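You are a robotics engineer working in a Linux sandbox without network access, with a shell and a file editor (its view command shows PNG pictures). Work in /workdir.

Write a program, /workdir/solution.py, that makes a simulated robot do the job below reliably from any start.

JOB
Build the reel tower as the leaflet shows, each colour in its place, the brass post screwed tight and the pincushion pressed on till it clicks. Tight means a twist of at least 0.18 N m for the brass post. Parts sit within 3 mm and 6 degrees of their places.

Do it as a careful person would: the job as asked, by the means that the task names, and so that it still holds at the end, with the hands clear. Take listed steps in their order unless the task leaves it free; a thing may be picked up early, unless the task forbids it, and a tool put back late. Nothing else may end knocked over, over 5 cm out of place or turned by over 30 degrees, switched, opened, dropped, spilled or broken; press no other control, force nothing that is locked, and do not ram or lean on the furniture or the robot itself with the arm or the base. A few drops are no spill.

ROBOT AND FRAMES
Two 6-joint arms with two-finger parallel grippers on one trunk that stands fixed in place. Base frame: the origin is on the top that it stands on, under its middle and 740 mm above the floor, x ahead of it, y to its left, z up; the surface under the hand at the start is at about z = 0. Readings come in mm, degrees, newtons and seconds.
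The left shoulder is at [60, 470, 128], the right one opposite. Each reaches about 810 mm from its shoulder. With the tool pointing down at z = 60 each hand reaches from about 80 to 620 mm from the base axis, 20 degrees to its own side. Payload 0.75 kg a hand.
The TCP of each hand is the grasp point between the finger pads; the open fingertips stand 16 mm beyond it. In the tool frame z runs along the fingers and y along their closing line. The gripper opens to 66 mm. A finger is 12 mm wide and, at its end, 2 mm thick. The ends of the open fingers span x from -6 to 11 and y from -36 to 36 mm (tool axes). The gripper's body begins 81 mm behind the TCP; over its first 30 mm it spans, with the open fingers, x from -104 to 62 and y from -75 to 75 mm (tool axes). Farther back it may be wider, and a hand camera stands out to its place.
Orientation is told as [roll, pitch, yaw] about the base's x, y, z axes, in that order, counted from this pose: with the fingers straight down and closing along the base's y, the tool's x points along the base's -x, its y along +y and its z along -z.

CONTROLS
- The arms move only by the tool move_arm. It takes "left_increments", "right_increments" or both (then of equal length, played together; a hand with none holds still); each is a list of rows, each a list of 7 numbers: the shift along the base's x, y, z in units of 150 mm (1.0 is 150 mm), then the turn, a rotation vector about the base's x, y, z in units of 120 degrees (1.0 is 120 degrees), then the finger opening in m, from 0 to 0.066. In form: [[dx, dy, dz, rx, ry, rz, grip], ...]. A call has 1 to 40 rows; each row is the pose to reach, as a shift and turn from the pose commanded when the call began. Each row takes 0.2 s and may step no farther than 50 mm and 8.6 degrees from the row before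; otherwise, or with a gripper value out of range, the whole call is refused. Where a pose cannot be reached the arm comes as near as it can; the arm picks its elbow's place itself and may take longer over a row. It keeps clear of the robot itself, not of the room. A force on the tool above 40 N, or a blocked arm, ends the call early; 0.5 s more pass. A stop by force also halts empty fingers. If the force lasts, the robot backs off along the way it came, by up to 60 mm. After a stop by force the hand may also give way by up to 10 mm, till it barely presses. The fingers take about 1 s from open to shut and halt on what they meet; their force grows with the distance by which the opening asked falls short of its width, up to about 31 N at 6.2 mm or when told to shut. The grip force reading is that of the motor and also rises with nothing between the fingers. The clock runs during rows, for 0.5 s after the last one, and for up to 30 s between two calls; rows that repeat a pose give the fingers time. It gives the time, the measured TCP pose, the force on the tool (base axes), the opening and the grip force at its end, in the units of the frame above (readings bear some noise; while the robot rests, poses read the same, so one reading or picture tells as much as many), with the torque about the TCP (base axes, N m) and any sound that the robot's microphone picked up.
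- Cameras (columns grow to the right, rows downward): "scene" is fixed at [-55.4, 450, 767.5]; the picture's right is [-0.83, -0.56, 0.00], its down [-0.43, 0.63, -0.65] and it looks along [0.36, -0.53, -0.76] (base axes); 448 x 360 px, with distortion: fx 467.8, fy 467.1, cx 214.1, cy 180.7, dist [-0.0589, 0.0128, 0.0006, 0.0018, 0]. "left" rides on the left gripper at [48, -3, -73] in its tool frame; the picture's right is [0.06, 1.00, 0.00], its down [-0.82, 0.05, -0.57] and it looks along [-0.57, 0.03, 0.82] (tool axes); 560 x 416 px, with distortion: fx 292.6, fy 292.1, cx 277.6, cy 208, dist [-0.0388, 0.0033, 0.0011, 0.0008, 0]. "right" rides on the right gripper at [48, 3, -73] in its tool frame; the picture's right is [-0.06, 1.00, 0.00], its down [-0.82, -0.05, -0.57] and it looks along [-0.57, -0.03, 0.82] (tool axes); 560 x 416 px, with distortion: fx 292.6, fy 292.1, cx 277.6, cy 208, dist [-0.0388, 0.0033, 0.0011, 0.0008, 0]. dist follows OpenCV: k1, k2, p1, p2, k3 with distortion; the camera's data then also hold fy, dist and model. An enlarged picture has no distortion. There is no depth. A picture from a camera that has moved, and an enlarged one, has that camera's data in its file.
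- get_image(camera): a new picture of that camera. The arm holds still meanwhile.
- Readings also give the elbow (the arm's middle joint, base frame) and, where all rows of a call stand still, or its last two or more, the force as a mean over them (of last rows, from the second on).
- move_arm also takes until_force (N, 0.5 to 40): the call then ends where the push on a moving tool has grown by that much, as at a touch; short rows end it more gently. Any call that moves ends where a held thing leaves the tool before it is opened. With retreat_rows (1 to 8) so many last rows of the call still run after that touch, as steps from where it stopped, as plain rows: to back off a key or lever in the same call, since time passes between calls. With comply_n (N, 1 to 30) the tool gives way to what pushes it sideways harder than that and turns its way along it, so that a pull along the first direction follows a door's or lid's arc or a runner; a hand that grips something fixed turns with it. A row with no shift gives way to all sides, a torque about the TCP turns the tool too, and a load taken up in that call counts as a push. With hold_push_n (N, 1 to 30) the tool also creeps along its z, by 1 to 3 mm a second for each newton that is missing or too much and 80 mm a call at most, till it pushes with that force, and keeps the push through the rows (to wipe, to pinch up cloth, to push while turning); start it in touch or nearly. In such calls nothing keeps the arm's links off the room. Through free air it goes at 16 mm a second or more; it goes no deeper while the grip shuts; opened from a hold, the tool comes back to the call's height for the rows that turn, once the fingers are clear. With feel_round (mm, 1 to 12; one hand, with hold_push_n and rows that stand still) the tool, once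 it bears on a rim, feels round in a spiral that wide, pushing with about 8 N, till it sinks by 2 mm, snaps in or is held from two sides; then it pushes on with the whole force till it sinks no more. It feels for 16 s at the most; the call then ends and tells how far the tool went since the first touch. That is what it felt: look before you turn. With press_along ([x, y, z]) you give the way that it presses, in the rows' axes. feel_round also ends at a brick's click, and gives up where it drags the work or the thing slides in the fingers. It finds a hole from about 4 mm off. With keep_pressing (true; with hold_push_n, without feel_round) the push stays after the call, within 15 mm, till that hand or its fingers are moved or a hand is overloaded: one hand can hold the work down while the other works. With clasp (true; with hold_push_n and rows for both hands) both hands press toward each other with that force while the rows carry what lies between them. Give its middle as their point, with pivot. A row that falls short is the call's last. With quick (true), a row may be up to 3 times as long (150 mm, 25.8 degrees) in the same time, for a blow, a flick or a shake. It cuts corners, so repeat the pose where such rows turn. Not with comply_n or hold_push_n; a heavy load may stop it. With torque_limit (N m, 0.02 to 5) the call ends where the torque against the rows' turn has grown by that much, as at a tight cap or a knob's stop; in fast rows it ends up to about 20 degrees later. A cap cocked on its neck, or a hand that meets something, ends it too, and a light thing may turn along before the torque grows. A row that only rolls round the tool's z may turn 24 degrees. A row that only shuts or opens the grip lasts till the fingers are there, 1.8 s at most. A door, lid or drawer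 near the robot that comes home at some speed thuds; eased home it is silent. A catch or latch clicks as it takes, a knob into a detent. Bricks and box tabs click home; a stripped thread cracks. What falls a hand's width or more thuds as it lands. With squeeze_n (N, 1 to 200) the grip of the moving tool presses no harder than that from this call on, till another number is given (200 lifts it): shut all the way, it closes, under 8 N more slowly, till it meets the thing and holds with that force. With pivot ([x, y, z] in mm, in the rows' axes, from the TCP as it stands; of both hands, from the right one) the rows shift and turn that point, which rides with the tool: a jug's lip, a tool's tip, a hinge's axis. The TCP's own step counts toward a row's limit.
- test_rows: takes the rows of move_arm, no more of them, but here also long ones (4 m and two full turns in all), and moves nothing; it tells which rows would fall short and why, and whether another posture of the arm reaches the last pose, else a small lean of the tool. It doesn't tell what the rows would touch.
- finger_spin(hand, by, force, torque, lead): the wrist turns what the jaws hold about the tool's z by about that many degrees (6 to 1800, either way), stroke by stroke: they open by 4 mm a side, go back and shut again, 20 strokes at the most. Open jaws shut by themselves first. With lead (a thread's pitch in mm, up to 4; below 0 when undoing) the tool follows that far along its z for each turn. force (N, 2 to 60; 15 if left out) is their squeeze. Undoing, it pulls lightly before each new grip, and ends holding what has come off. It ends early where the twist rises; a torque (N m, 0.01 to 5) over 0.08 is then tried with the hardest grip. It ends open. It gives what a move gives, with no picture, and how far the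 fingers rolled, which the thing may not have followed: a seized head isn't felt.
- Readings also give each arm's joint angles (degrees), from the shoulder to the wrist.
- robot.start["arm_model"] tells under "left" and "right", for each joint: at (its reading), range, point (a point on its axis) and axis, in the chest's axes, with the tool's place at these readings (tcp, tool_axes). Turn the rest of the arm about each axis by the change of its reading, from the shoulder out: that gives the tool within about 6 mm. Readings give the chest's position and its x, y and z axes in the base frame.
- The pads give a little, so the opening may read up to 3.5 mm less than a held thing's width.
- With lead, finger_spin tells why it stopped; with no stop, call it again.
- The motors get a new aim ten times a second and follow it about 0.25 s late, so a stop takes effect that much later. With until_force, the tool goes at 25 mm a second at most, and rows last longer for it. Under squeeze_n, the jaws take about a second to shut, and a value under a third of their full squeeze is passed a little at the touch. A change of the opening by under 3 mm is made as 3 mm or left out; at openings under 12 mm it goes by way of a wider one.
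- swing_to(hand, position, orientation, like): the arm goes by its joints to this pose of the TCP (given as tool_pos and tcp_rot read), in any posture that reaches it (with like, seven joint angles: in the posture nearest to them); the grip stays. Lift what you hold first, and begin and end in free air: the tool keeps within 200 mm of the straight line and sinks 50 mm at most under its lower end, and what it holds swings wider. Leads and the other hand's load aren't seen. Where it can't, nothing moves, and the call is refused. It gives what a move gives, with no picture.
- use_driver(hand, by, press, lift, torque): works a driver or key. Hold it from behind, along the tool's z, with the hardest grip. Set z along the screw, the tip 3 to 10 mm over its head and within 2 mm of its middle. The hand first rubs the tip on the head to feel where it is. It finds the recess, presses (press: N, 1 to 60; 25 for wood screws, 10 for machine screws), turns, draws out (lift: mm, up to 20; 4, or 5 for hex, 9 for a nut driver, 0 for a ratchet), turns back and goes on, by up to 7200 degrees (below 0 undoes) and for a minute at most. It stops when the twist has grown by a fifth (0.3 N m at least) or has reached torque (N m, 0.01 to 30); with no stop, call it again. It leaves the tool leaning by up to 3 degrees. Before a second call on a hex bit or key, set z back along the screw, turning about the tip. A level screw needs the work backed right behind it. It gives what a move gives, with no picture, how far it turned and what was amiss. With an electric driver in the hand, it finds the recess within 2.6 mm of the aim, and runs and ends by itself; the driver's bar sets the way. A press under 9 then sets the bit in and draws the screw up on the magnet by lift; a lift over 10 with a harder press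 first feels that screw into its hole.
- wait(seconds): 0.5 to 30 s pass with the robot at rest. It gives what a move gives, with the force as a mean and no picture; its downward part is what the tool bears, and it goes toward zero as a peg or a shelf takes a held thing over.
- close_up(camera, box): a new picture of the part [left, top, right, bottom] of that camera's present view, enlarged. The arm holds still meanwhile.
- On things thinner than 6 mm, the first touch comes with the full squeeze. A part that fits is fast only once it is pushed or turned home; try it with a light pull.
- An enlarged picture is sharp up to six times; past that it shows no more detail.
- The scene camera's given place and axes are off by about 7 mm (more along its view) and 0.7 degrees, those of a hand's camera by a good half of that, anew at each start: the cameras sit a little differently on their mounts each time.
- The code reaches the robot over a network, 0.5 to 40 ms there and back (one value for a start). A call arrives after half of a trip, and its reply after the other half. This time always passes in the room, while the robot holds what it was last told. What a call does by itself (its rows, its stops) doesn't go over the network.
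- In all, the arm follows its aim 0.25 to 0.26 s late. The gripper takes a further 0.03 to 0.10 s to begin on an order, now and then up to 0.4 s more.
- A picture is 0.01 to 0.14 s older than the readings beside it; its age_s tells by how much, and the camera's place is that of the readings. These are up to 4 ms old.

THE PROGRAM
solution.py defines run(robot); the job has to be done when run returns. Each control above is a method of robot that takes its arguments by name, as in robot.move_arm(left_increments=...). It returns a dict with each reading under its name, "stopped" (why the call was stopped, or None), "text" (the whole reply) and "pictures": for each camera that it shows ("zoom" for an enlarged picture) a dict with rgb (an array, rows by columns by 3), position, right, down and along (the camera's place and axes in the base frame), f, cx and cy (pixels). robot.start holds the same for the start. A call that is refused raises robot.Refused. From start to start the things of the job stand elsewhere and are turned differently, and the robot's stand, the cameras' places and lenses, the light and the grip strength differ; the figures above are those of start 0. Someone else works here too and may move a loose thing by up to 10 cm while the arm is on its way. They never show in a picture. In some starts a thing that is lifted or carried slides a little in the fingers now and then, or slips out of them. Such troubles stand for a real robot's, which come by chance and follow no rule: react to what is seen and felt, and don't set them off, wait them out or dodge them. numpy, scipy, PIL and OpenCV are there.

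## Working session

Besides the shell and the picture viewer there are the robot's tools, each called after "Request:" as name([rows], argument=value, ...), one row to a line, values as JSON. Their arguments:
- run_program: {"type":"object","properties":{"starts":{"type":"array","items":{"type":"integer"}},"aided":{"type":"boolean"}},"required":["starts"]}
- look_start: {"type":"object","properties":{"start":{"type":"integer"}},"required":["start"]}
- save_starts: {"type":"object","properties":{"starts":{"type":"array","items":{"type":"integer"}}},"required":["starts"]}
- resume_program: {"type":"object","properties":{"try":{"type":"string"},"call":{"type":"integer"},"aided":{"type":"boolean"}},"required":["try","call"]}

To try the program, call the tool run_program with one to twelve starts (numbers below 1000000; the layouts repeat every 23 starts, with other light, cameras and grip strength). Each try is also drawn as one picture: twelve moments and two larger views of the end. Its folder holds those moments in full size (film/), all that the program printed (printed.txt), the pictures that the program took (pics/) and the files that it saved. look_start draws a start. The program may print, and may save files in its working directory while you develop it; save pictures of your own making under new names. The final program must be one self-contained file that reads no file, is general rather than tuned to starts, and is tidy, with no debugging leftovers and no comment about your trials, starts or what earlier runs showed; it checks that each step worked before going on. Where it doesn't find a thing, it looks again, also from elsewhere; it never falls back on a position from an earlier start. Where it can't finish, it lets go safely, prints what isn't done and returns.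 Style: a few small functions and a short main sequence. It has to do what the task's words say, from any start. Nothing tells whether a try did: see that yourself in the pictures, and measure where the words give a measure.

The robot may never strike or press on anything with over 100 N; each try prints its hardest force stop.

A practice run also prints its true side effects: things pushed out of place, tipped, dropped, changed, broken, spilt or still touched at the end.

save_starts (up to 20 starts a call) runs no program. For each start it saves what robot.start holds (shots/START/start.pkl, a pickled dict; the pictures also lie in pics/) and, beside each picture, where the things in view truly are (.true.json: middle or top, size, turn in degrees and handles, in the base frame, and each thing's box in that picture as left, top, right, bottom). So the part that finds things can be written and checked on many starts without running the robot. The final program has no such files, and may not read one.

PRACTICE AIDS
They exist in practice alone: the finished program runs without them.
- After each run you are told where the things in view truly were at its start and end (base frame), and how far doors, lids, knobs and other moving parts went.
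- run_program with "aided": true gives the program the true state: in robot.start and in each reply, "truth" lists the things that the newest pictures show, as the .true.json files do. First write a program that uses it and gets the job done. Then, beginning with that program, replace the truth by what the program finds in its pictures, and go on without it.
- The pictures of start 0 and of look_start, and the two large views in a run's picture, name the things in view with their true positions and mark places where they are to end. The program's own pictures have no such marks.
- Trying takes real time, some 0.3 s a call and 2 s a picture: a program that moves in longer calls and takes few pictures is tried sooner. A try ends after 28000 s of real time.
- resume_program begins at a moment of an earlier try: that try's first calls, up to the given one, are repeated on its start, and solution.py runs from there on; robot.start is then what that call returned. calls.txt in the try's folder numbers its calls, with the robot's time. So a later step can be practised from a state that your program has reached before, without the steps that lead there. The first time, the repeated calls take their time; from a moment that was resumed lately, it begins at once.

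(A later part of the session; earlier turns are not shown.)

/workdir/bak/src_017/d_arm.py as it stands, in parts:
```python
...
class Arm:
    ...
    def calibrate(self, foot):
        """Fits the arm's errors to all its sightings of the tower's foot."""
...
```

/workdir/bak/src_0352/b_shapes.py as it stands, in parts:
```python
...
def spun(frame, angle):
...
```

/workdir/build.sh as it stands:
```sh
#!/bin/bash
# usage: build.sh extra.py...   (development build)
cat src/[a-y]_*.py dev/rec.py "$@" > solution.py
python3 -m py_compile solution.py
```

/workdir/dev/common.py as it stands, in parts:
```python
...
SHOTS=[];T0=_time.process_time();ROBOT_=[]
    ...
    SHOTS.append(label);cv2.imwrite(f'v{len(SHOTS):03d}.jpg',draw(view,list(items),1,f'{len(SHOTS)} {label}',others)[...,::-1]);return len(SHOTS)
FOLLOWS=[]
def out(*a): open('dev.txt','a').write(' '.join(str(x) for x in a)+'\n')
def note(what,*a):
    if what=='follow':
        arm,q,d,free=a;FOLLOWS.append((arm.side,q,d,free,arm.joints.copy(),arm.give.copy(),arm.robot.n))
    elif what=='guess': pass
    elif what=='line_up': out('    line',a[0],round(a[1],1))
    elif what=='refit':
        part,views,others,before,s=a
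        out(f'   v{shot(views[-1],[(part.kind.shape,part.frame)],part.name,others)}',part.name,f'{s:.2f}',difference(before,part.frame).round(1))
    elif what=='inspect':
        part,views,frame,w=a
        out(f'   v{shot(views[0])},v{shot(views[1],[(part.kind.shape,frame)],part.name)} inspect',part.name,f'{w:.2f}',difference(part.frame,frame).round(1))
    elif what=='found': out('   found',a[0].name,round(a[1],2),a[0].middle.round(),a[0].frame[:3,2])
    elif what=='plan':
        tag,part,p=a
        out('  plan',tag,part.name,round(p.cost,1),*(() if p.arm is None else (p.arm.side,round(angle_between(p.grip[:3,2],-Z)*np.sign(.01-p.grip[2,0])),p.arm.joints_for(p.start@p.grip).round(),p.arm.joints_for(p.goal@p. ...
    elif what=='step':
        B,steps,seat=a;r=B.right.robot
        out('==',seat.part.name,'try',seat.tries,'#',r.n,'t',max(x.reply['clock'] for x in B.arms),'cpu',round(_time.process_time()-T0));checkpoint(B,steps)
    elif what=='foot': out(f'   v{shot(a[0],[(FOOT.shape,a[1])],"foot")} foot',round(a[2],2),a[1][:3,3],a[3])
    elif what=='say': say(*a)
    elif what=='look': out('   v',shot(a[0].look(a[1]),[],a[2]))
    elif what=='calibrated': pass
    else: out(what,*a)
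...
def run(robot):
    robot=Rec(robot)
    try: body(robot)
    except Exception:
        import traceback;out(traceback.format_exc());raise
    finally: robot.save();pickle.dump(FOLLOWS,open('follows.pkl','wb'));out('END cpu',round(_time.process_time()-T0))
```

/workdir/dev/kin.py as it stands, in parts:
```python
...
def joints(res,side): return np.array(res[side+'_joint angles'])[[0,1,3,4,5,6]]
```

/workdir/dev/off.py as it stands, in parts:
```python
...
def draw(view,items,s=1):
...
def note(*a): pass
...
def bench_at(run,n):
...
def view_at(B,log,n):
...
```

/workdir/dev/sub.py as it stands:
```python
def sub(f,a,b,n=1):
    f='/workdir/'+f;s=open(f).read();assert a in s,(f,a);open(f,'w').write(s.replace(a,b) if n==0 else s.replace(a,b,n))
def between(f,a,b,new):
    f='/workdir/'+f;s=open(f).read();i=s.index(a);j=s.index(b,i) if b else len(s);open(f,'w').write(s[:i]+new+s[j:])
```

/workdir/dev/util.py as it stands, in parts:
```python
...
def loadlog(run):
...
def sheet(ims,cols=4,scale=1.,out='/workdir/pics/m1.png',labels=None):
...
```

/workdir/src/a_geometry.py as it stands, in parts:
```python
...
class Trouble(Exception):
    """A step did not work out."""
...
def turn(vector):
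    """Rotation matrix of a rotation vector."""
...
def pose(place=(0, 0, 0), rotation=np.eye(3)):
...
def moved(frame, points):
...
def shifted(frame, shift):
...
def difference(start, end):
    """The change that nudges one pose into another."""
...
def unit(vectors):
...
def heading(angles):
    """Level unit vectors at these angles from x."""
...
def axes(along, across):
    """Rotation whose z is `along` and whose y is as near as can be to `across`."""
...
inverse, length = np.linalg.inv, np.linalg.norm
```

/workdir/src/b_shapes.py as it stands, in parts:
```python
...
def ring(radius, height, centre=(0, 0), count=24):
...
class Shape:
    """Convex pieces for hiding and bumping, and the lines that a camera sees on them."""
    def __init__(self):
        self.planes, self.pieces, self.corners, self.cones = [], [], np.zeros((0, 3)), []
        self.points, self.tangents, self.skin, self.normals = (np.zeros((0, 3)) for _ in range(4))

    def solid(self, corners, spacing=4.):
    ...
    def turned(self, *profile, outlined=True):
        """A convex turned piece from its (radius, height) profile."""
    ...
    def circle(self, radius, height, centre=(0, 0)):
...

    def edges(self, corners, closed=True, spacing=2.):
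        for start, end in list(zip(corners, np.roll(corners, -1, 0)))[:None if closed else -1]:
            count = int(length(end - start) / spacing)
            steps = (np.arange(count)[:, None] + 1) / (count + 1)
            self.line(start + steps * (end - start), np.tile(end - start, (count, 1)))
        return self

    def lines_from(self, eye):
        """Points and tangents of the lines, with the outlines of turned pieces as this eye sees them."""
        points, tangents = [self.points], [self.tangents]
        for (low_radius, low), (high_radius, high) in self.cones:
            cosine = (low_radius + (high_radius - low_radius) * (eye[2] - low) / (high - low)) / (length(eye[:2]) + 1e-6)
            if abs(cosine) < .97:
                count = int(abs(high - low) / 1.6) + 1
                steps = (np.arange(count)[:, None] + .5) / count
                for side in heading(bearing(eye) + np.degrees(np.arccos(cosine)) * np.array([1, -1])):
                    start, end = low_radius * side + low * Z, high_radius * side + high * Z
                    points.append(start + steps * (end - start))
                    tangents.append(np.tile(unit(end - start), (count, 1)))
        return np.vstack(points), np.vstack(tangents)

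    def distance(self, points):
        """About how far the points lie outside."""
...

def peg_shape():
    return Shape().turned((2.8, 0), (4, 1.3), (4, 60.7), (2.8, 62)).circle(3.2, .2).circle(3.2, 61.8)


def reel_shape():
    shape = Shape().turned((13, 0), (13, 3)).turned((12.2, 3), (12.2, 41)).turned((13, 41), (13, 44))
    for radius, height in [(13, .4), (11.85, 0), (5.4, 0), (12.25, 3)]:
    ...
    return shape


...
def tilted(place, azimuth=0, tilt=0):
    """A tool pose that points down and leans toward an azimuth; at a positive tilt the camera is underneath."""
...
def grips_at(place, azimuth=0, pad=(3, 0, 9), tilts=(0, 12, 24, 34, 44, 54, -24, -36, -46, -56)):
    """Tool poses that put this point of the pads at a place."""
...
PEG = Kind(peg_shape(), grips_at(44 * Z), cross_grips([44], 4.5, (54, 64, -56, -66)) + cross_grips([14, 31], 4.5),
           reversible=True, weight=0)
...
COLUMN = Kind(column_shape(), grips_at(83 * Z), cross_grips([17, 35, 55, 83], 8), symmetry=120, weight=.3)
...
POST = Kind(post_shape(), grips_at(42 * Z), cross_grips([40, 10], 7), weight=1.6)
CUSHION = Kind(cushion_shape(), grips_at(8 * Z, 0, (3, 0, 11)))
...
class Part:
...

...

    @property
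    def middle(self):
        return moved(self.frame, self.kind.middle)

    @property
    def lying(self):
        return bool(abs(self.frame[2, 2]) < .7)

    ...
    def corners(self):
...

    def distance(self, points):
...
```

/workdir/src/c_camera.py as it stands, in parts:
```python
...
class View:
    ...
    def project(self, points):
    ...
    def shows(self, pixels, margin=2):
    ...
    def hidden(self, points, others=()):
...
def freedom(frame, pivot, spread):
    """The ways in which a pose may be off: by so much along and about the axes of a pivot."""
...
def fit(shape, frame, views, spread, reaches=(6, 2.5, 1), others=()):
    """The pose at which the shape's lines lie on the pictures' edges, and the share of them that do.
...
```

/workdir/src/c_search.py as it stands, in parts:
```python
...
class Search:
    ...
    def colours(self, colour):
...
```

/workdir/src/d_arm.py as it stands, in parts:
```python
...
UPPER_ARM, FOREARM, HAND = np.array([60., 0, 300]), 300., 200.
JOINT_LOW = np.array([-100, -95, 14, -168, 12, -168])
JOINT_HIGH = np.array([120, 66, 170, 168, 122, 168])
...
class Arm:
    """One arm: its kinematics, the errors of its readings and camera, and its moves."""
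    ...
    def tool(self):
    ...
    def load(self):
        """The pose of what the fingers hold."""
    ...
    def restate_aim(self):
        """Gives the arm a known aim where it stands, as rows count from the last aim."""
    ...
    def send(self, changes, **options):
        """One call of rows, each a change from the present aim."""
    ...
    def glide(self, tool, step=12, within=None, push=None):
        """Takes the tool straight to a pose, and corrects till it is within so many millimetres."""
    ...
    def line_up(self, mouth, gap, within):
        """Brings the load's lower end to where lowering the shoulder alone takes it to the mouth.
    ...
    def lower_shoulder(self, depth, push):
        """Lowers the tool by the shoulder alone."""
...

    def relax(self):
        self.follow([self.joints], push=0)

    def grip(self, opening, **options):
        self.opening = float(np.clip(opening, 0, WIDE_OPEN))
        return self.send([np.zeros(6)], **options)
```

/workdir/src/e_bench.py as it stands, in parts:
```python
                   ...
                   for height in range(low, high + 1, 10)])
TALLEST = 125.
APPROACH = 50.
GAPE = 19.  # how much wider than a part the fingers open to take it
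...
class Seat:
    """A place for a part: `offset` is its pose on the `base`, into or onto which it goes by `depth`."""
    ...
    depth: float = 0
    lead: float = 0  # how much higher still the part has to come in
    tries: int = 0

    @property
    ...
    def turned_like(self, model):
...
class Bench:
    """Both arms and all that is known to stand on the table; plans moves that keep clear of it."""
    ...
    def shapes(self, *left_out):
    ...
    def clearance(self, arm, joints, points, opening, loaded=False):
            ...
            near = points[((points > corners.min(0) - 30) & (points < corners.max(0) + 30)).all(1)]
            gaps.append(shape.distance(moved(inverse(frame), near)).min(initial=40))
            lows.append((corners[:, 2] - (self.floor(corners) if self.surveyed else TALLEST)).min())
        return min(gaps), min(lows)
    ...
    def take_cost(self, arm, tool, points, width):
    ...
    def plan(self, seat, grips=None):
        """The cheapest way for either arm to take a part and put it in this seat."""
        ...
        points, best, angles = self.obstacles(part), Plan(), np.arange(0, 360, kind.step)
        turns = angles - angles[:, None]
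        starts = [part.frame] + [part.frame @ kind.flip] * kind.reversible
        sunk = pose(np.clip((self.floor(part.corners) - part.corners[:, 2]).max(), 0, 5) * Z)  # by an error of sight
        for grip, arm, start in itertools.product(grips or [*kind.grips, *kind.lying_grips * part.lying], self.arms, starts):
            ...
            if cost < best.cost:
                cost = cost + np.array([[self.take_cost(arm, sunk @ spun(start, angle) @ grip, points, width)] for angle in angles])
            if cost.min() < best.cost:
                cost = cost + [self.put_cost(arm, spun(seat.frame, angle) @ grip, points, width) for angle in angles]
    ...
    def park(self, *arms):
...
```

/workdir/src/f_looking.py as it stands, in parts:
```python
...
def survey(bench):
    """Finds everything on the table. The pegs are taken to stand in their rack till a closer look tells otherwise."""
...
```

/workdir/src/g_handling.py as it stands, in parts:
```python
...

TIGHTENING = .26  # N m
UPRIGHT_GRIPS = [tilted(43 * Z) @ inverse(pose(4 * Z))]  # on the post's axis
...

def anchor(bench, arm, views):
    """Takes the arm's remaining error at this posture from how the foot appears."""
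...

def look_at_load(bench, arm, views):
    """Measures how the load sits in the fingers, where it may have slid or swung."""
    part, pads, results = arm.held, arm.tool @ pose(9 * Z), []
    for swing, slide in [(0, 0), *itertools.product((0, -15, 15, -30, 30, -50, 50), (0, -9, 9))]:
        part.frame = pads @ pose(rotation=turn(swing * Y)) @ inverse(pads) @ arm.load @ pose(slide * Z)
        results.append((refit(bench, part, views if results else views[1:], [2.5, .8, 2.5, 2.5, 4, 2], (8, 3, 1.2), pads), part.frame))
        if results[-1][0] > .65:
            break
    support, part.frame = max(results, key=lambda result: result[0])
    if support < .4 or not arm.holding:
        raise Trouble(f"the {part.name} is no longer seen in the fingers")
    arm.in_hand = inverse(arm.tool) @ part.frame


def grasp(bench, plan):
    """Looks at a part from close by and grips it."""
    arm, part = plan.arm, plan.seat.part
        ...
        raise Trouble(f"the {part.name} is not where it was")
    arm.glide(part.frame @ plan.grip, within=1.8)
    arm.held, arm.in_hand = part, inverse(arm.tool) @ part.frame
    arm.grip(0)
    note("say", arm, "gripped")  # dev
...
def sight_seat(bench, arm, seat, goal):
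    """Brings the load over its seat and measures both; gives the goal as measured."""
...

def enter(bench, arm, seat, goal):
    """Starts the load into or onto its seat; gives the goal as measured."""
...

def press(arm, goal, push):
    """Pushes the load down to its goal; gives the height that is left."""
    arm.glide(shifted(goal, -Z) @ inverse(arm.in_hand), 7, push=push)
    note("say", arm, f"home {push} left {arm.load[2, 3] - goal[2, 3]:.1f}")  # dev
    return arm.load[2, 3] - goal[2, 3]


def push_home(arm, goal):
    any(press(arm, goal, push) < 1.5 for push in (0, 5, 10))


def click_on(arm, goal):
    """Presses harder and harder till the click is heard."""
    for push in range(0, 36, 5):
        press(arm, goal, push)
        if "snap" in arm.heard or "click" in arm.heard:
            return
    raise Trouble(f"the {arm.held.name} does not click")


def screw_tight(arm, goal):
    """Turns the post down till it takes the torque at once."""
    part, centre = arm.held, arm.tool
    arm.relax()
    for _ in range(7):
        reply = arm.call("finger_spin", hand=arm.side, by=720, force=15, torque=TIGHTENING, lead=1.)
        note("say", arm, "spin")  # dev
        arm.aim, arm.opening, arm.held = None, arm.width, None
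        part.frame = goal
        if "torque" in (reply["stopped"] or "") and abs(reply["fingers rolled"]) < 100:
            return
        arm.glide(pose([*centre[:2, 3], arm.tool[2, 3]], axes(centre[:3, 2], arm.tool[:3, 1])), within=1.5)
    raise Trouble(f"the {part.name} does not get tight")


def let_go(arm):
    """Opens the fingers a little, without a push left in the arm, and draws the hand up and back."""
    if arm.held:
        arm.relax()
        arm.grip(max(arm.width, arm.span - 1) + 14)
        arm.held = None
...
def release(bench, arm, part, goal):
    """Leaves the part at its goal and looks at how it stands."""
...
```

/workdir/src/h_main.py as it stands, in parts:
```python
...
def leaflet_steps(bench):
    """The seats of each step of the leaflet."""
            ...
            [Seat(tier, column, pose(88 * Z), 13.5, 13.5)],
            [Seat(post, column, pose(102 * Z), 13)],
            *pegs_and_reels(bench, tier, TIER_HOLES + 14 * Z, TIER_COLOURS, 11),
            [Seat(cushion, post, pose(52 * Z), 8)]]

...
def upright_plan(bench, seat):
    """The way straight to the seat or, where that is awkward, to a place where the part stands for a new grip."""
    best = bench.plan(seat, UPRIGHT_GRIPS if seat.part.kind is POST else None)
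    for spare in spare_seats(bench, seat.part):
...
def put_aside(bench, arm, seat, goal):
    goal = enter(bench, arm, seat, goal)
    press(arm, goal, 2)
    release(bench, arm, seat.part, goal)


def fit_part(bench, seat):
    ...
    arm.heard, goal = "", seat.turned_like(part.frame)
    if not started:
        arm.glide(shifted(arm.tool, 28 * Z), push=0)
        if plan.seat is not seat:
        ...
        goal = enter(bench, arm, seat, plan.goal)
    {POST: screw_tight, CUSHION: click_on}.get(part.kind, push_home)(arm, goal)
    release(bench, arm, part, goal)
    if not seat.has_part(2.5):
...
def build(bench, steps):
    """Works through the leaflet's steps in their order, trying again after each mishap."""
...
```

```bash
cd /workdir && export OMP_NUM_THREADS=1 && python3 - <<'EOF'
import sys; sys.path.insert(0,'dev')
from sub import *
# shapes: silhouette-only creases, peg profile
sub('src/b_shapes.py','''        self.planes, self.pieces, self.corners, self.cones = [], [], np.zeros((0, 3)), []
        self.points, self.tangents, self.skin, self.normals = (np.zeros((0, 3)) for _ in range(4))
''','''        self.planes, self.pieces, self.cones = [], [], []
        self.corners, self.points, self.tangents, self.creases, self.skin, self.normals = np.zeros((6, 0, 3))
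''')
sub('src/b_shapes.py','''    def edges(self, corners''','''    def crease(self, radius, height):
        """A soft round edge, which shows only where it is part of the outline."""
        self.creases = np.r_[self.creases, ring(radius, height)]
        return self

    def edges(self, corners''')
sub('src/b_shapes.py','''        points, tangents = [self.points], [self.tangents]
''','''        creases = self.creases[self.distance(self.creases + 2 * unit(self.creases - eye)) > -.1] if self.planes else self.creases
        points, tangents = [self.points, creases], [self.tangents, unit(np.cross(Z, creases))]
''')
between('src/b_shapes.py','def peg_shape','def reel_shape','''def peg_shape():
    return Shape().turned((3, 0), (4, 1.7), (4, 60.3), (3, 62)).circle(3, 0).circle(3, 62).crease(4, 1.7).crease(4, 60.3)


''')
# walls
sub('src/d_arm.py','JOINT_LOW = np.array([-100, -95, 14, -168, 12, -168])','JOINT_LOW = np.array([-100, -40, 14, -168, 12, -168])  # an upper arm that leans back farther can meet the wall')
sub('src/e_bench.py','TALLEST = 125.\n','WALLS = np.array([705., 715.])  # how far ahead and to either side the room is free\nTALLEST = 125.\n')
sub('src/e_bench.py','''            gaps.append(shape.distance(moved(inverse(frame), near)).min(initial=40))
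''','''            gaps += [shape.distance(moved(inverse(frame), near)).min(initial=40), (WALLS - abs(corners[:, :2])).min()]
''')
# what a part lies on is no obstacle for the fingertips
sub('src/e_bench.py','''        turns = angles - angles[:, None]
''','''        turns = angles - angles[:, None]
        underneath = (part.distance(points) < 22) & (points[:, 2] < part.corners[:, 2].min() + 3)
''')
sub('src/e_bench.py','''                cost = cost + np.array([[self.take_cost(arm, sunk @ spun(start, angle) @ grip, points, width)] for angle in angles])
''','''                tools = [sunk @ spun(start, angle) @ grip for angle in angles]
                cost = cost + np.array([[self.take_cost(arm, tool, points[~underneath], width)] for tool in tools])
''')
sub('src/e_bench.py','''    lead: float = 0  # how much higher still the part has to come in
''','''    lead: float = 0  # how much higher still the part has to come in
    snug: float = 0  # the last of the depth, which takes more than a light push
''')
sub('src/h_main.py','''[Seat(post, column, pose(102 * Z), 13)]''','''[Seat(post, column, pose(102 * Z), 13, snug=5)]''')
sub('src/h_main.py','''[Seat(cushion, post, pose(52 * Z), 8)]''','''[Seat(cushion, post, pose(52 * Z), 8, snug=2.5)]''')
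sub('src/h_main.py','''UPRIGHT_GRIPS if seat.part.kind is POST else None)''','''FITTING_GRIPS.get(seat.part.kind))''')
between('src/g_handling.py','TIGHTENING =','def anchor','''TIGHT = .23  # N m
SCREWING_GRIP = tilted(43 * Z) @ inverse(pose(4 * Z))  # on the post's axis
FITTING_GRIPS = {POST: [SCREWING_GRIP], COLUMN: COLUMN.grips[:3]}  # from the others, the column's turn is not seen


def tenon_contrast(view, frame):
    """How clearly a picture shows the long edges of the column's upper tenon at this pose."""
    across, along = np.meshgrid(np.linspace(4.75, 6.85, 8), np.linspace(-6.5, 6.5, 27))
    total = 0
    for angle, height in itertools.product((60, 180, 300), (88.2, 101.3)):
        points = moved(frame, across[..., None] * heading(angle) + along[..., None] * heading(angle + 90) + height * Z)
        seen = ~view.hidden(points[:, 4], [(COLUMN.shape, frame)]) & view.shows(view.project(points[:, 4]))
        steps = np.diff(np.log(view.colours(view.project(points)).clip(0) + 20), axis=1)[seen].clip(-.04, .04)
        total += length(steps.sum(0), axis=-1).max()
    return total


def refit(bench, part, views, spread, reaches, pivot):
    """Corrects a part's pose from pictures, and returns the share of its lines that they bear out."""
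    before = part.frame  # dev
    part.frame, support = fit(part.kind.shape, part.frame, views, freedom(part.frame, pivot, spread), reaches, bench.shapes(part))
    if part.kind is COLUMN and part.loose and not part.lying:
        contrasts = [tenon_contrast(views[-1], spun(part.frame, angle)) for angle in range(-60, 60)]
        part.frame = spun(part.frame, gaussian_filter1d(contrasts, 1.5, mode="wrap").argmax() - 60)
        note("   tenon", round(max(contrasts), 1), round(np.median(contrasts), 1))  # dev
    note("refit", part, views, bench.shapes(part), before, support)  # dev
    return support


''')
sub('src/g_handling.py','''    arm.glide(part.frame @ plan.grip, within=1.8)
''','''    arm.glide(turned_like(part.frame, plan.start, part.kind.step) @ plan.grip, within=1.8)
''')
between('src/g_handling.py','def enter(','def let_go','''def press(arm, goal, push):
    """Pushes the load down to its goal; gives the height that is left."""
    arm.glide(shifted(goal, -Z) @ inverse(arm.in_hand), 7, push=push)
    note("say", arm, f"home {push} left {arm.load[2, 3] - goal[2, 3]:.1f}")  # dev
    return arm.load[2, 3] - goal[2, 3]


def slides_home(arm, seat, goal):
    """Pushes the load lightly down its seat; tells whether it goes as far as it should."""
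    lefts = (press(arm, shifted(goal, seat.snug * Z), push) for push in (0, 5, 10))
    return any(left < allowed for left, allowed in zip(lefts, (1.5, 2.5, 4)))


def sinks(arm, mouth):
    """Lowers the load on the mouth of its seat; tells whether it seems to go in."""
    for depth, push in (arm.load[2, 3] - mouth[2] + 6, 0), (2, 7):
        arm.lower_shoulder(depth, push)
        note("say", arm, f"push {push} sunk {mouth[2] - arm.load[2, 3]:.1f} off {(arm.load[:3, 3] - mouth).round(1)}")  # dev
        if mouth[2] - arm.load[2, 3] > 4:
            return True
    return False


def enter(bench, arm, seat, goal):
    """Brings the load into or onto its seat; gives the goal as measured."""
    gap = 4.
    for _ in range(6):
        goal = sight_seat(bench, arm, seat, goal)
        mouth = moved(goal, seat.depth * Z)
        hover = pose(mouth + gap * Z, goal[:3, :3]) @ inverse(arm.in_hand)
        if seat.lead:
            arm.glide(shifted(hover, seat.lead * Z), within=1.8)
        arm.glide(hover, within=3)
        if not seat.depth:
            press(arm, goal, 2)
            return goal
        arm.line_up(mouth, gap, .7)
        if sinks(arm, mouth) and slides_home(arm, seat, goal):
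            return goal
        note("look", arm, mouth + ring(25, 0), "miss")  # dev
        arm.glide(shifted(hover, (seat.lead + 4) * Z), push=0)
    raise Trouble(f"the {arm.held.name} does not go in")


def click_on(arm, goal):
    """Presses harder and harder till the click is heard."""
    for push in range(10, 36, 5):
        press(arm, goal, push)
        if "snap" in arm.heard or "click" in arm.heard:
            return
    raise Trouble(f"the {arm.held.name} does not click")


def tighten(arm):
    """Turns on by small steps with the hardest grip; tells whether the twist has come up."""
    arm.grip(0, squeeze_n=200)
    for _ in range(30):
        if arm.rolled > JOINT_HIGH[5] - 4:
            break
        twist = arm.roll(1.5, .75)[arm.side + "_wrist_torque"] @ -arm.tool[:3, 2]
        note("   twist", round(twist, 2), arm.joints.round(1), arm.width)  # dev
        if twist > TIGHT + .12:
            return True
    return twist > .2


def screw_tight(arm, goal):
    """Runs the post down stroke by stroke, with a grip that slips before it can do harm, and tightens it."""
    for _ in range(10):
        arm.roll(-145 - arm.rolled, 23)
        if arm.opening:
            arm.glide(pose(moved(goal, SCREWING_GRIP[:3, 3]), axes(-Z, arm.tool[:3, 1])), within=1.2, push=0)
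        arm.grip(0, squeeze_n=12)
        note("say", arm, f"stroke at {difference(goal @ SCREWING_GRIP, arm.tool)[:3]}")  # dev
        if not arm.holding:
            break
        stopped = arm.roll(145 - arm.rolled, 8, sink=4, torque_limit=.07)["stopped"]
        note("say", arm, f"rolled {arm.rolled:.0f} {arm.reply[arm.side + '_wrist_torque']} {difference(goal @ SCREWING_GRIP, arm.tool)[:3]}")  # dev
        arm.relax()
        if stopped and tighten(arm):
            note("look", arm, None, "tight")  # dev
            return
        arm.relax()
        arm.grip(arm.span + 12, squeeze_n=200)
    raise Trouble(f"the {arm.held.name} does not get tight")


''')
sub('src/d_arm.py','''    def relax(self):''','''    def roll(self, angle, step, sink=0, **options):
        """Turns the hand alone about its axis, clockwise from behind, while it aims so far down."""
        if self.aim is None:
            self.restate_aim()
        count = int(np.ceil(abs(angle) / step))
        return self.send([np.r_[-sink * min(k / 4, 1) * Z, self.aim[:3, 2] * angle * k / count] for k in range(1, count + 1)], **options)

    def relax(self):''')
sub('src/d_arm.py','''    @property
    def parked(self):''','''    @property
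    def rolled(self):
        return self.sign * self.joints[5]

    @property
    def parked(self):''')
sub('src/h_main.py','''    goal = enter(bench, arm, seat, goal)
    press(arm, goal, 2)
    release(bench, arm, seat.part, goal)
''','''    release(bench, arm, seat.part, enter(bench, arm, seat, goal))
''')
sub('src/h_main.py','''    if not started:
        arm.glide(''','''    if started:
        slides_home(arm, seat, goal)
    else:
        arm.glide(''')
sub('src/h_main.py','''    {POST: screw_tight, CUSHION: click_on}.get(part.kind, push_home)(arm, goal)
''','''    if seat.snug:
        {POST: screw_tight, CUSHION: click_on}[part.kind](arm, goal)
''')
EOF
cat > dev/exp8.py <<'EOF'
def body(robot):
    bench=Bench(robot);steps=leaflet_steps(bench)
    try:
        calibrate(bench);survey(bench);build2(bench,steps,[0,2,3,4])
    except Trouble as t: print('stop',t)
    bench.park(*bench.arms)
def build2(bench,steps,ks):
    keep=[steps[k] for k in ks];global checkpoint
    ck=checkpoint;checkpoint=lambda B,s:ck(B,steps)
    build(bench,keep)
EOF
./build.sh dev/common.py dev/exp8.py && python3 - <<'EOF'
import sys; sys.path.insert(0,'dev')
from off import *
ims=[]
log=loadlog('020_start7')
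for n,t in ((202,24),(225,0),(331,54),(249,0)):
    n=min(l['n'] for l in log if l['n']>=n and l['name']=='close_up')
    B,steps=bench_at('020_start7',n);arm,v=view_at(B,log,n)
    g=grips_at(44*Z,tilts=[t])[0];pads=arm.tool@pose(9*Z);line=''
    for dz,dx in ((0,0),(3,0),(-3,0),(0,2),(0,-2)):
        f0=arm.tool@pose(dx*X)@inverse(g)@pose(dz*Z)
        f,s=fit(PEG.shape,f0,[v],freedom(f0,pads,[2.5,.8,2.5,2.5,4,2]),(8,3,1.2))
        line+=f' {s:.2f} {moved(g@inverse(arm.tool)@f,0*Z).round(1)}'
        if dz==dx==0: ims.append(draw(v,[(PEG.shape,f)]))
    print(n,line)
sheet(ims,4,.85)
EOF
```

```text
202  0.92 [-2.1 -1.7  1.3] 0.92 [-2.3 -1.7  1.6] 0.90 [-0.5 -1.6 -0.8] 0.92 [-2.3 -1.7  1.6] 0.93 [-2.  -1.7  1.1]
225  0.95 [-0.1 -0.  -0.8] 0.97 [-0.2 -0.  -0.6] 0.95 [-0.1 -0.  -1.1] 0.95 [-0.2 -0.  -0.8] 0.95 [-0.1 -0.  -0.9]
331  0.47 [-1.5  1.9  1.3] 0.80 [9.3 0.5 1.9] 0.47 [-1.4  1.9  1.3] 0.48 [-1.4  1.9  1.2] 0.83 [9.3 0.5 1.9]
250  0.98 [ 2.2 -0.   1.5] 0.98 [ 2.1 -0.   1.8] 0.96 [ 2.3 -0.   1.2] 0.68 [-2.5  0.1  3.2] 0.96 [ 2.2 -0.   1.4]
```

```bash
cd /workdir && export OMP_NUM_THREADS=1 && python3 - <<'EOF'
import sys; sys.path.insert(0,'dev')
from sub import *
sub('src/d_arm.py','''    def grip(self, opening, **options):''','''    def grip(self, opening, squeeze=200):''')
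sub('src/d_arm.py','''        return self.send([np.zeros(6)], **options)''','''        self.send([np.zeros(6)], squeeze_n=squeeze)''')
sub('src/g_handling.py','arm.grip(0, squeeze_n=200)','arm.grip(0)')
sub('src/g_handling.py','arm.grip(0, squeeze_n=12)','arm.grip(0, squeeze=12)')
sub('src/g_handling.py','arm.grip(arm.span + 12, squeeze_n=200)','arm.grip(arm.span + 12)')
between('src/g_handling.py','def look_at_load','def grasp','''def look_at_load(bench, arm, views):
    """Measures how the load sits in the fingers, where it may have slid or swung."""
    part, pads, results = arm.held, arm.tool @ pose(9 * Z), []
    for swing, slide in itertools.product((0, -10, 10, -20, 20, -35, 35, -50, 50), (0, -8, 8)):
        part.frame = pads @ pose(rotation=turn(swing * Y)) @ inverse(pads) @ arm.load @ pose(slide * Z)
        support = refit(bench, part, views if results else views[1:], [2, .8, 2, 2.5, 4, 2], (8, 3, 1.2), pads)
        results.append((support - .08 * bool(results), part.frame))
        if support > (.85 if part.kind is PEG else .62):
            break
    support, part.frame = max(results, key=lambda result: result[0])
    if support < .4 or not arm.holding:
        raise Trouble(f"the {part.name} is no longer seen in the fingers")
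    arm.in_hand = inverse(arm.tool) @ part.frame


''')
# dev: keep what is needed to repeat each fit offline
sub('dev/common.py','''        part,views,others,before,s=a
''','''        part,views,others,before,s=a
        FITS.append((len(SHOTS)+1,part.name,[(v.n,v.frame,v.occluders[0][1],v.w) for v in views],before,part.frame,s))
''')
sub('dev/common.py','FOLLOWS=[]\n','''FOLLOWS=[];FITS=[]
_view_of=Arm.view_of
def _tagged(self,picture):
    v=_view_of(self,picture);v.n=self.robot.n;v.w=self.width;return v
Arm.view_of=_tagged
''')
sub('dev/common.py',"pickle.dump(FOLLOWS,open('follows.pkl','wb'))","pickle.dump(FOLLOWS,open('follows.pkl','wb'));pickle.dump(FITS,open('fits.pkl','wb'))")
EOF
./build.sh dev/common.py dev/exp8.py && timeout 200 python3 dev/t3.py 2
```

```text
2: | 2r12 1r0 3r24 2r12 2l12 | gre0r0 blu2r0 yel0r0 red1r0 ora_13r54 | col0r0 | tie17l24 | bra_30r-56@[ 219 -289]>0r0 | 3r24 11r44 4l24 | whi2r12 pin4r0 pur1r0 | pin7r0 22
```

Request:
run_program(starts=[9,7,2,6,13,20])

```text
start 9: the program ran to its end; ended at 608 s after 357 calls; force stops 0; side effects: none; picture: runs/021_start9/film.png
truly, at the start (base frame, mm): reel peg middle [255.0, 300.0, 40.0], turned -90.0 degrees; silk reel middle [486.0, -217.0, 31.0], turned 179.0 degrees; reel peg middle [255.0, 252.0, 40.0], turned -90.0 degrees; silk reel middle [221.0, -301.0, 31.0], turned -173.0 degrees; reel peg middle [255.0, 204.0, 40.0], turned -90.0 degrees; silk reel middle [333.0, -424.0, 22.0], turned 177.0 degrees; silk reel middle [244.0, 106.0, 31.0], turned 45.0 degrees; reel peg middle [310.0, 300.0, 40.0], turned -90.0 degrees; silk reel middle [128.0, -302.0, 13.0], turned -95.0 degrees; reel peg middle [310.0, 252.0, 40.0], turned -90.0 degrees; silk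 reel middle [489.0, -301.0, 31.0], turned 131.0 degrees; reel peg middle [310.0, 204.0, 40.0], turned -90.0 degrees; silk reel middle [192.0, -370.0, 31.0], turned 77.0 degrees; reel peg middle [310.0, 156.0, 40.0], turned -90.0 degrees; silk reel middle [420.0, -33.0, 31.0], turned 46.0 degrees; tower column middle [436.0, 115.0, 67.0], turned 151.0 degrees
truly, at the end (base frame, mm): reel peg middle [255.0, 300.0, 40.0], turned -90.0 degrees; silk reel middle [486.0, -217.0, 31.0], turned 179.0 degrees; reel peg middle [255.0, 252.0, 40.0], turned -90.0 degrees; silk reel middle [221.0, -301.0, 31.0], turned -173.0 degrees; reel peg middle [246.0, 20.0, 50.0], turned -105.0 degrees; silk reel middle [333.0, -424.0, 22.0], turned 177.0 degrees; silk reel middle [244.0, 106.0, 31.0], turned 45.0 degrees; reel peg middle [310.0, 300.0, 40.0], turned -90.0 degrees; silk reel middle [128.0, -302.0, 13.0], turned -95.0 degrees; silk reel middle [489.0, -301.0, 31.0], turned 131.0 degrees; silk reel middle [192.0, -370.0, 31.0], turned 77.0 degrees; reel peg middle [321.0, -84.0, 50.0], turned -148.0 degrees; silk reel middle [420.0, -33.0, 31.0], turned 46.0 degrees; tower column middle [300.0, -19.0, 78.0], turned 149.0 degrees; upper tier middle [295.0, -28.0, 115.0], turned 149.0 degrees; brass post middle [300.0, -19.0, 152.0], turned 94.0 degrees

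start 7: the program ran to its end; ended at 648 s after 401 calls; force stops 0; side effects: none; picture: runs/021_start7/film.png
truly, at the start (base frame, mm): reel peg middle [255.0, 250.0, 40.0], turned -90.0 degrees; silk reel middle [332.0, -259.0, 31.0], turned -99.0 degrees; reel peg middle [255.0, 202.0, 40.0], turned -90.0 degrees; silk reel middle [176.0, -27.0, 31.0], turned 150.0 degrees; reel peg middle [255.0, 154.0, 40.0], turned -90.0 degrees; silk reel middle [299.0, -484.0, 13.0], turned -2.0 degrees; reel peg middle [255.0, 106.0, 40.0], turned -90.0 degrees; reel peg middle [310.0, 250.0, 40.0], turned -90.0 degrees; silk reel middle [178.0, -224.0, 31.0], turned -145.0 degrees; reel peg middle [310.0, 202.0, 40.0], turned -90.0 degrees; silk reel middle [441.0, -410.0, 31.0], turned -175.0 degrees; reel peg middle [310.0, 154.0, 40.0], turned -90.0 degrees; silk reel middle [162.0, -145.0, 22.0], turned -87.0 degrees; reel peg middle [310.0, 106.0, 40.0], turned -90.0 degrees; silk reel middle [433.0, -57.0, 31.0], turned 124.0 degrees; tower column middle [424.0, -188.0, 67.0], turned 137.0 degrees
truly, at the end (base frame, mm): reel peg middle [255.0, 250.0, 40.0], turned -90.0 degrees; silk reel middle [332.0, -259.0, 31.0], turned -99.0 degrees; reel peg middle [255.0, 202.0, 40.0], turned -90.0 degrees; silk reel middle [176.0, -27.0, 31.0], turned 150.0 degrees; reel peg middle [246.0, -30.0, 50.0], turned -107.0 degrees; silk reel middle [299.0, -484.0, 13.0], turned -2.0 degrees; reel peg middle [245.0, -109.0, 50.0], turned -105.0 degrees; silk reel middle [197.0, -289.0, 31.0], turned 28.0 degrees; reel peg middle [310.0, 250.0, 40.0], turned -90.0 degrees; silk reel middle [178.0, -224.0, 31.0], turned -145.0 degrees; reel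 peg middle [321.0, -6.0, 50.0], turned -106.0 degrees; silk reel middle [441.0, -410.0, 31.0], turned -175.0 degrees; reel peg middle [367.0, -70.0, 50.0], turned 24.0 degrees; silk reel middle [162.0, -145.0, 22.0], turned -87.0 degrees; reel peg middle [321.0, -133.0, 50.0], turned -89.0 degrees; silk reel middle [433.0, -57.0, 31.0], turned 124.0 degrees

start 2: the program ran to its end; ended at 558 s after 356 calls; force stops 0; side effects: none; picture: runs/021_start2/film.png
truly, at the start (base frame, mm): reel peg middle [255.0, 200.0, 40.0], turned -90.0 degrees; silk reel middle [285.0, -3.0, 31.0], turned 35.0 degrees; reel peg middle [255.0, 152.0, 40.0], turned -90.0 degrees; reel peg middle [255.0, 104.0, 40.0], turned -90.0 degrees; silk reel middle [385.0, -482.0, 31.0], turned -14.0 degrees; reel peg middle [255.0, 56.0, 40.0], turned -90.0 degrees; reel peg middle [310.0, 200.0, 40.0], turned -90.0 degrees; silk reel middle [217.0, -438.0, 31.0], turned -172.0 degrees; reel peg middle [310.0, 152.0, 40.0], turned -90.0 degrees; silk reel middle [418.0, -390.0, 31.0], turned 55.0 degrees; reel peg middle [310.0, 104.0, 40.0], turned -90.0 degrees; silk reel middle [220.0, -502.0, 31.0], turned 28.0 degrees; reel peg middle [310.0, 56.0, 40.0], turned -90.0 degrees; silk reel middle [470.0, -282.0, 31.0], turned -18.0 degrees; tower column middle [417.0, -72.0, 67.0], turned -2.0 degrees; upper tier middle [311.0, 279.0, 14.0], turned 78.0 degrees
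truly, at the end (base frame, mm): reel peg middle [255.0, 200.0, 40.0], turned -90.0 degrees; silk reel middle [285.0, -3.0, 31.0], turned 35.0 degrees; reel peg middle [255.0, 152.0, 40.0], turned -90.0 degrees; silk reel middle [131.0, -243.0, 13.0], turned -83.0 degrees; reel peg middle [246.0, -80.0, 50.0], turned -105.0 degrees; silk reel middle [385.0, -482.0, 31.0], turned -14.0 degrees; reel peg middle [246.0, -159.0, 50.0], turned -105.0 degrees; silk reel middle [179.0, -73.0, 31.0], turned -30.0 degrees; reel peg middle [310.0, 200.0, 40.0], turned -90.0 degrees; silk reel middle [217.0, -438.0, 31.0], turned -172.0 degrees; silk reel middle [418.0, -390.0, 31.0], turned 55.0 degrees; reel peg middle [367.0, -120.0, 50.0], turned -105.0 degrees; silk reel middle [220.0, -502.0, 31.0], turned 28.0 degrees; silk reel middle [470.0, -282.0, 31.0], turned -18.0 degrees; tower column middle [300.0, -120.0, 78.0], turned 28.0 degrees; upper tier middle [295.0, -128.0, 115.0], turned 147.0 degrees

start 6: the program ran to its end; ended at 797 s after 436 calls; force stops 0; side effects: none; picture: runs/021_start6/film.png
truly, at the start (base frame, mm): reel peg middle [255.0, 200.0, 40.0], turned -90.0 degrees; silk reel middle [317.0, -248.0, 31.0], turned 52.0 degrees; reel peg middle [255.0, 152.0, 40.0], turned -90.0 degrees; silk reel middle [201.0, -387.0, 31.0], turned 1.0 degrees; reel peg middle [255.0, 104.0, 40.0], turned -90.0 degrees; silk reel middle [308.0, -500.0, 31.0], turned -115.0 degrees; reel peg middle [255.0, 56.0, 40.0], turned -90.0 degrees; silk reel middle [225.0, 10.0, 31.0], turned 41.0 degrees; reel peg middle [310.0, 200.0, 40.0], turned -90.0 degrees; silk reel middle [162.0, -339.0, 22.0], turned -116.0 degrees;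 reel peg middle [310.0, 152.0, 40.0], turned -90.0 degrees; silk reel middle [393.0, -450.0, 31.0], turned -161.0 degrees; reel peg middle [310.0, 104.0, 40.0], turned -90.0 degrees; silk reel middle [125.0, -205.0, 22.0], turned 4.0 degrees; reel peg middle [311.0, 55.0, 40.0], turned -79.0 degrees; silk reel middle [466.0, -187.0, 31.0], turned -158.0 degrees
truly, at the end (base frame, mm): reel peg middle [255.0, 200.0, 40.0], turned -90.0 degrees; silk reel middle [317.0, -248.0, 31.0], turned 52.0 degrees; reel peg middle [255.0, 152.0, 40.0], turned -90.0 degrees; silk reel middle [201.0, -387.0, 31.0], turned 1.0 degrees; reel peg middle [246.0, -80.0, 50.0], turned -105.0 degrees; silk reel middle [308.0, -500.0, 31.0], turned -115.0 degrees; reel peg middle [246.0, -159.0, 50.0], turned -105.0 degrees; silk reel middle [225.0, 10.0, 31.0], turned 41.0 degrees; reel peg middle [310.0, 200.0, 40.0], turned -90.0 degrees; silk reel middle [162.0, -339.0, 22.0], turned -116.0 degrees; silk reel middle [393.0, -450.0, 31.0], turned -161.0 degrees; reel peg middle [367.0, -120.0, 50.0], turned -105.0 degrees; silk reel middle [125.0, -205.0, 22.0], turned 4.0 degrees; reel peg middle [321.0, -183.0, 50.0], turned -100.0 degrees; silk reel middle [466.0, -187.0, 31.0], turned -158.0 degrees; tower column middle [300.0, -120.0, 78.0], turned -92.0 degrees

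start 13: the program did not end by itself; ended at 128 s after 75 calls; force stops 0; side effects: none; picture: runs/021_start13/film.png
truly, at the start (base frame, mm): reel peg middle [255.0, 200.0, 40.0], turned -90.0 degrees; silk reel middle [492.0, -145.0, 31.0], turned -63.0 degrees; reel peg middle [255.0, 152.0, 40.0], turned -90.0 degrees; silk reel middle [221.0, -503.0, 31.0], turned 82.0 degrees; silk reel middle [206.0, -400.0, 31.0], turned -107.0 degrees; reel peg middle [310.0, 200.0, 40.0], turned -90.0 degrees; silk reel middle [193.0, -266.0, 31.0], turned -12.0 degrees; reel peg middle [310.0, 152.0, 40.0], turned -90.0 degrees; silk reel middle [358.0, -441.0, 31.0], turned 155.0 degrees; reel peg middle [310.0, 104.0, 40.0], turned -90.0 degrees; silk reel middle [162.0, -124.0, 22.0], turned 5.0 degrees; reel peg middle [310.0, 56.0, 40.0], turned -90.0 degrees; silk reel middle [461.0, -339.0, 31.0], turned 97.0 degrees; tower column middle [423.0, -261.0, 67.0], turned 104.0 degrees; upper tier middle [413.0, 224.0, 16.0], turned -28.0 degrees; brass post middle [468.0, -45.0, 22.0], turned 139.0 degrees
truly, at the end (base frame, mm): silk reel middle [492.0, -145.0, 31.0], turned -63.0 degrees; silk reel middle [221.0, -503.0, 31.0], turned 82.0 degrees; silk reel middle [386.0, -549.0, 13.0], turned 1.0 degrees; silk reel middle [206.0, -400.0, 31.0], turned -107.0 degrees; silk reel middle [193.0, -266.0, 31.0], turned -12.0 degrees; silk reel middle [358.0, -441.0, 31.0], turned 155.0 degrees; silk reel middle [162.0, -124.0, 22.0], turned 5.0 degrees; silk reel middle [461.0, -339.0, 31.0], turned 97.0 degrees; tower column middle [423.0, -261.0, 67.0], turned 104.0 degrees; upper tier middle [413.0, 224.0, 16.0], turned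 -28.0 degrees; brass post middle [468.0, -45.0, 22.0], turned 139.0 degrees; tower pincushion middle [430.0, -414.0, 25.0], turned 89.0 degrees

start 20: the program ran to its end; ended at 878 s after 499 calls; force stops 0; side effects: none; picture: runs/021_start20/film.png
truly, at the start (base frame, mm): reel peg middle [255.0, 200.0, 40.0], turned -90.0 degrees; silk reel middle [347.0, -270.0, 31.0], turned 75.0 degrees; reel peg middle [255.0, 152.0, 40.0], turned -90.0 degrees; silk reel middle [212.0, -509.0, 31.0], turned 134.0 degrees; reel peg middle [255.0, 104.0, 40.0], turned -90.0 degrees; silk reel middle [409.0, -355.0, 31.0], turned -64.0 degrees; reel peg middle [255.0, 56.0, 40.0], turned -90.0 degrees; silk reel middle [195.0, -297.0, 31.0], turned -167.0 degrees; reel peg middle [310.0, 200.0, 40.0], turned -90.0 degrees; silk reel middle [229.0, -411.0, 31.0], turned -179.0 degrees; reel peg middle [310.0, 152.0, 40.0], turned -90.0 degrees; silk reel middle [365.0, -440.0, 31.0], turned 149.0 degrees; reel peg middle [310.0, 104.0, 40.0], turned -90.0 degrees; silk reel middle [141.0, -32.0, 13.0], turned 93.0 degrees; reel peg middle [310.0, 56.0, 40.0], turned -90.0 degrees; silk reel middle [454.0, -142.0, 31.0], turned 168.0 degrees
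truly, at the end (base frame, mm): reel peg middle [255.0, 200.0, 40.0], turned -90.0 degrees; silk reel middle [198.0, -245.0, 22.0], turned -23.0 degrees; reel peg middle [255.0, 152.0, 40.0], turned -90.0 degrees; silk reel middle [212.0, -509.0, 31.0], turned 134.0 degrees; reel peg middle [246.0, -81.0, 50.0], turned -104.0 degrees; silk reel middle [409.0, -355.0, 31.0], turned -64.0 degrees; reel peg middle [246.0, -159.0, 50.0], turned -105.0 degrees; silk reel middle [195.0, -297.0, 31.0], turned -167.0 degrees; reel peg middle [310.0, 200.0, 40.0], turned -90.0 degrees; silk reel middle [229.0, -411.0, 31.0], turned -179.0 degrees; reel peg middle [321.0, -56.0, 50.0], turned -90.0 degrees; silk reel middle [365.0, -440.0, 31.0], turned 149.0 degrees; reel peg middle [367.0, -120.0, 50.0], turned -120.0 degrees; silk reel middle [141.0, -32.0, 13.0], turned 93.0 degrees; reel peg middle [321.0, -183.0, 50.0], turned -101.0 degrees; silk reel middle [454.0, -142.0, 31.0], turned 168.0 degrees
Trying again: the brass post does not get tight.
Trying again: the brass post does not go in.
Trying again: the brass post sits badly in the fingers.
Trying again: the brass post does not get tight.
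Trying again: no hand can get at the brass post.
Trying again: no hand can get at the brass post.
Trying again: no hand can get at the brass post.
stop the brass post cannot be fitted
```

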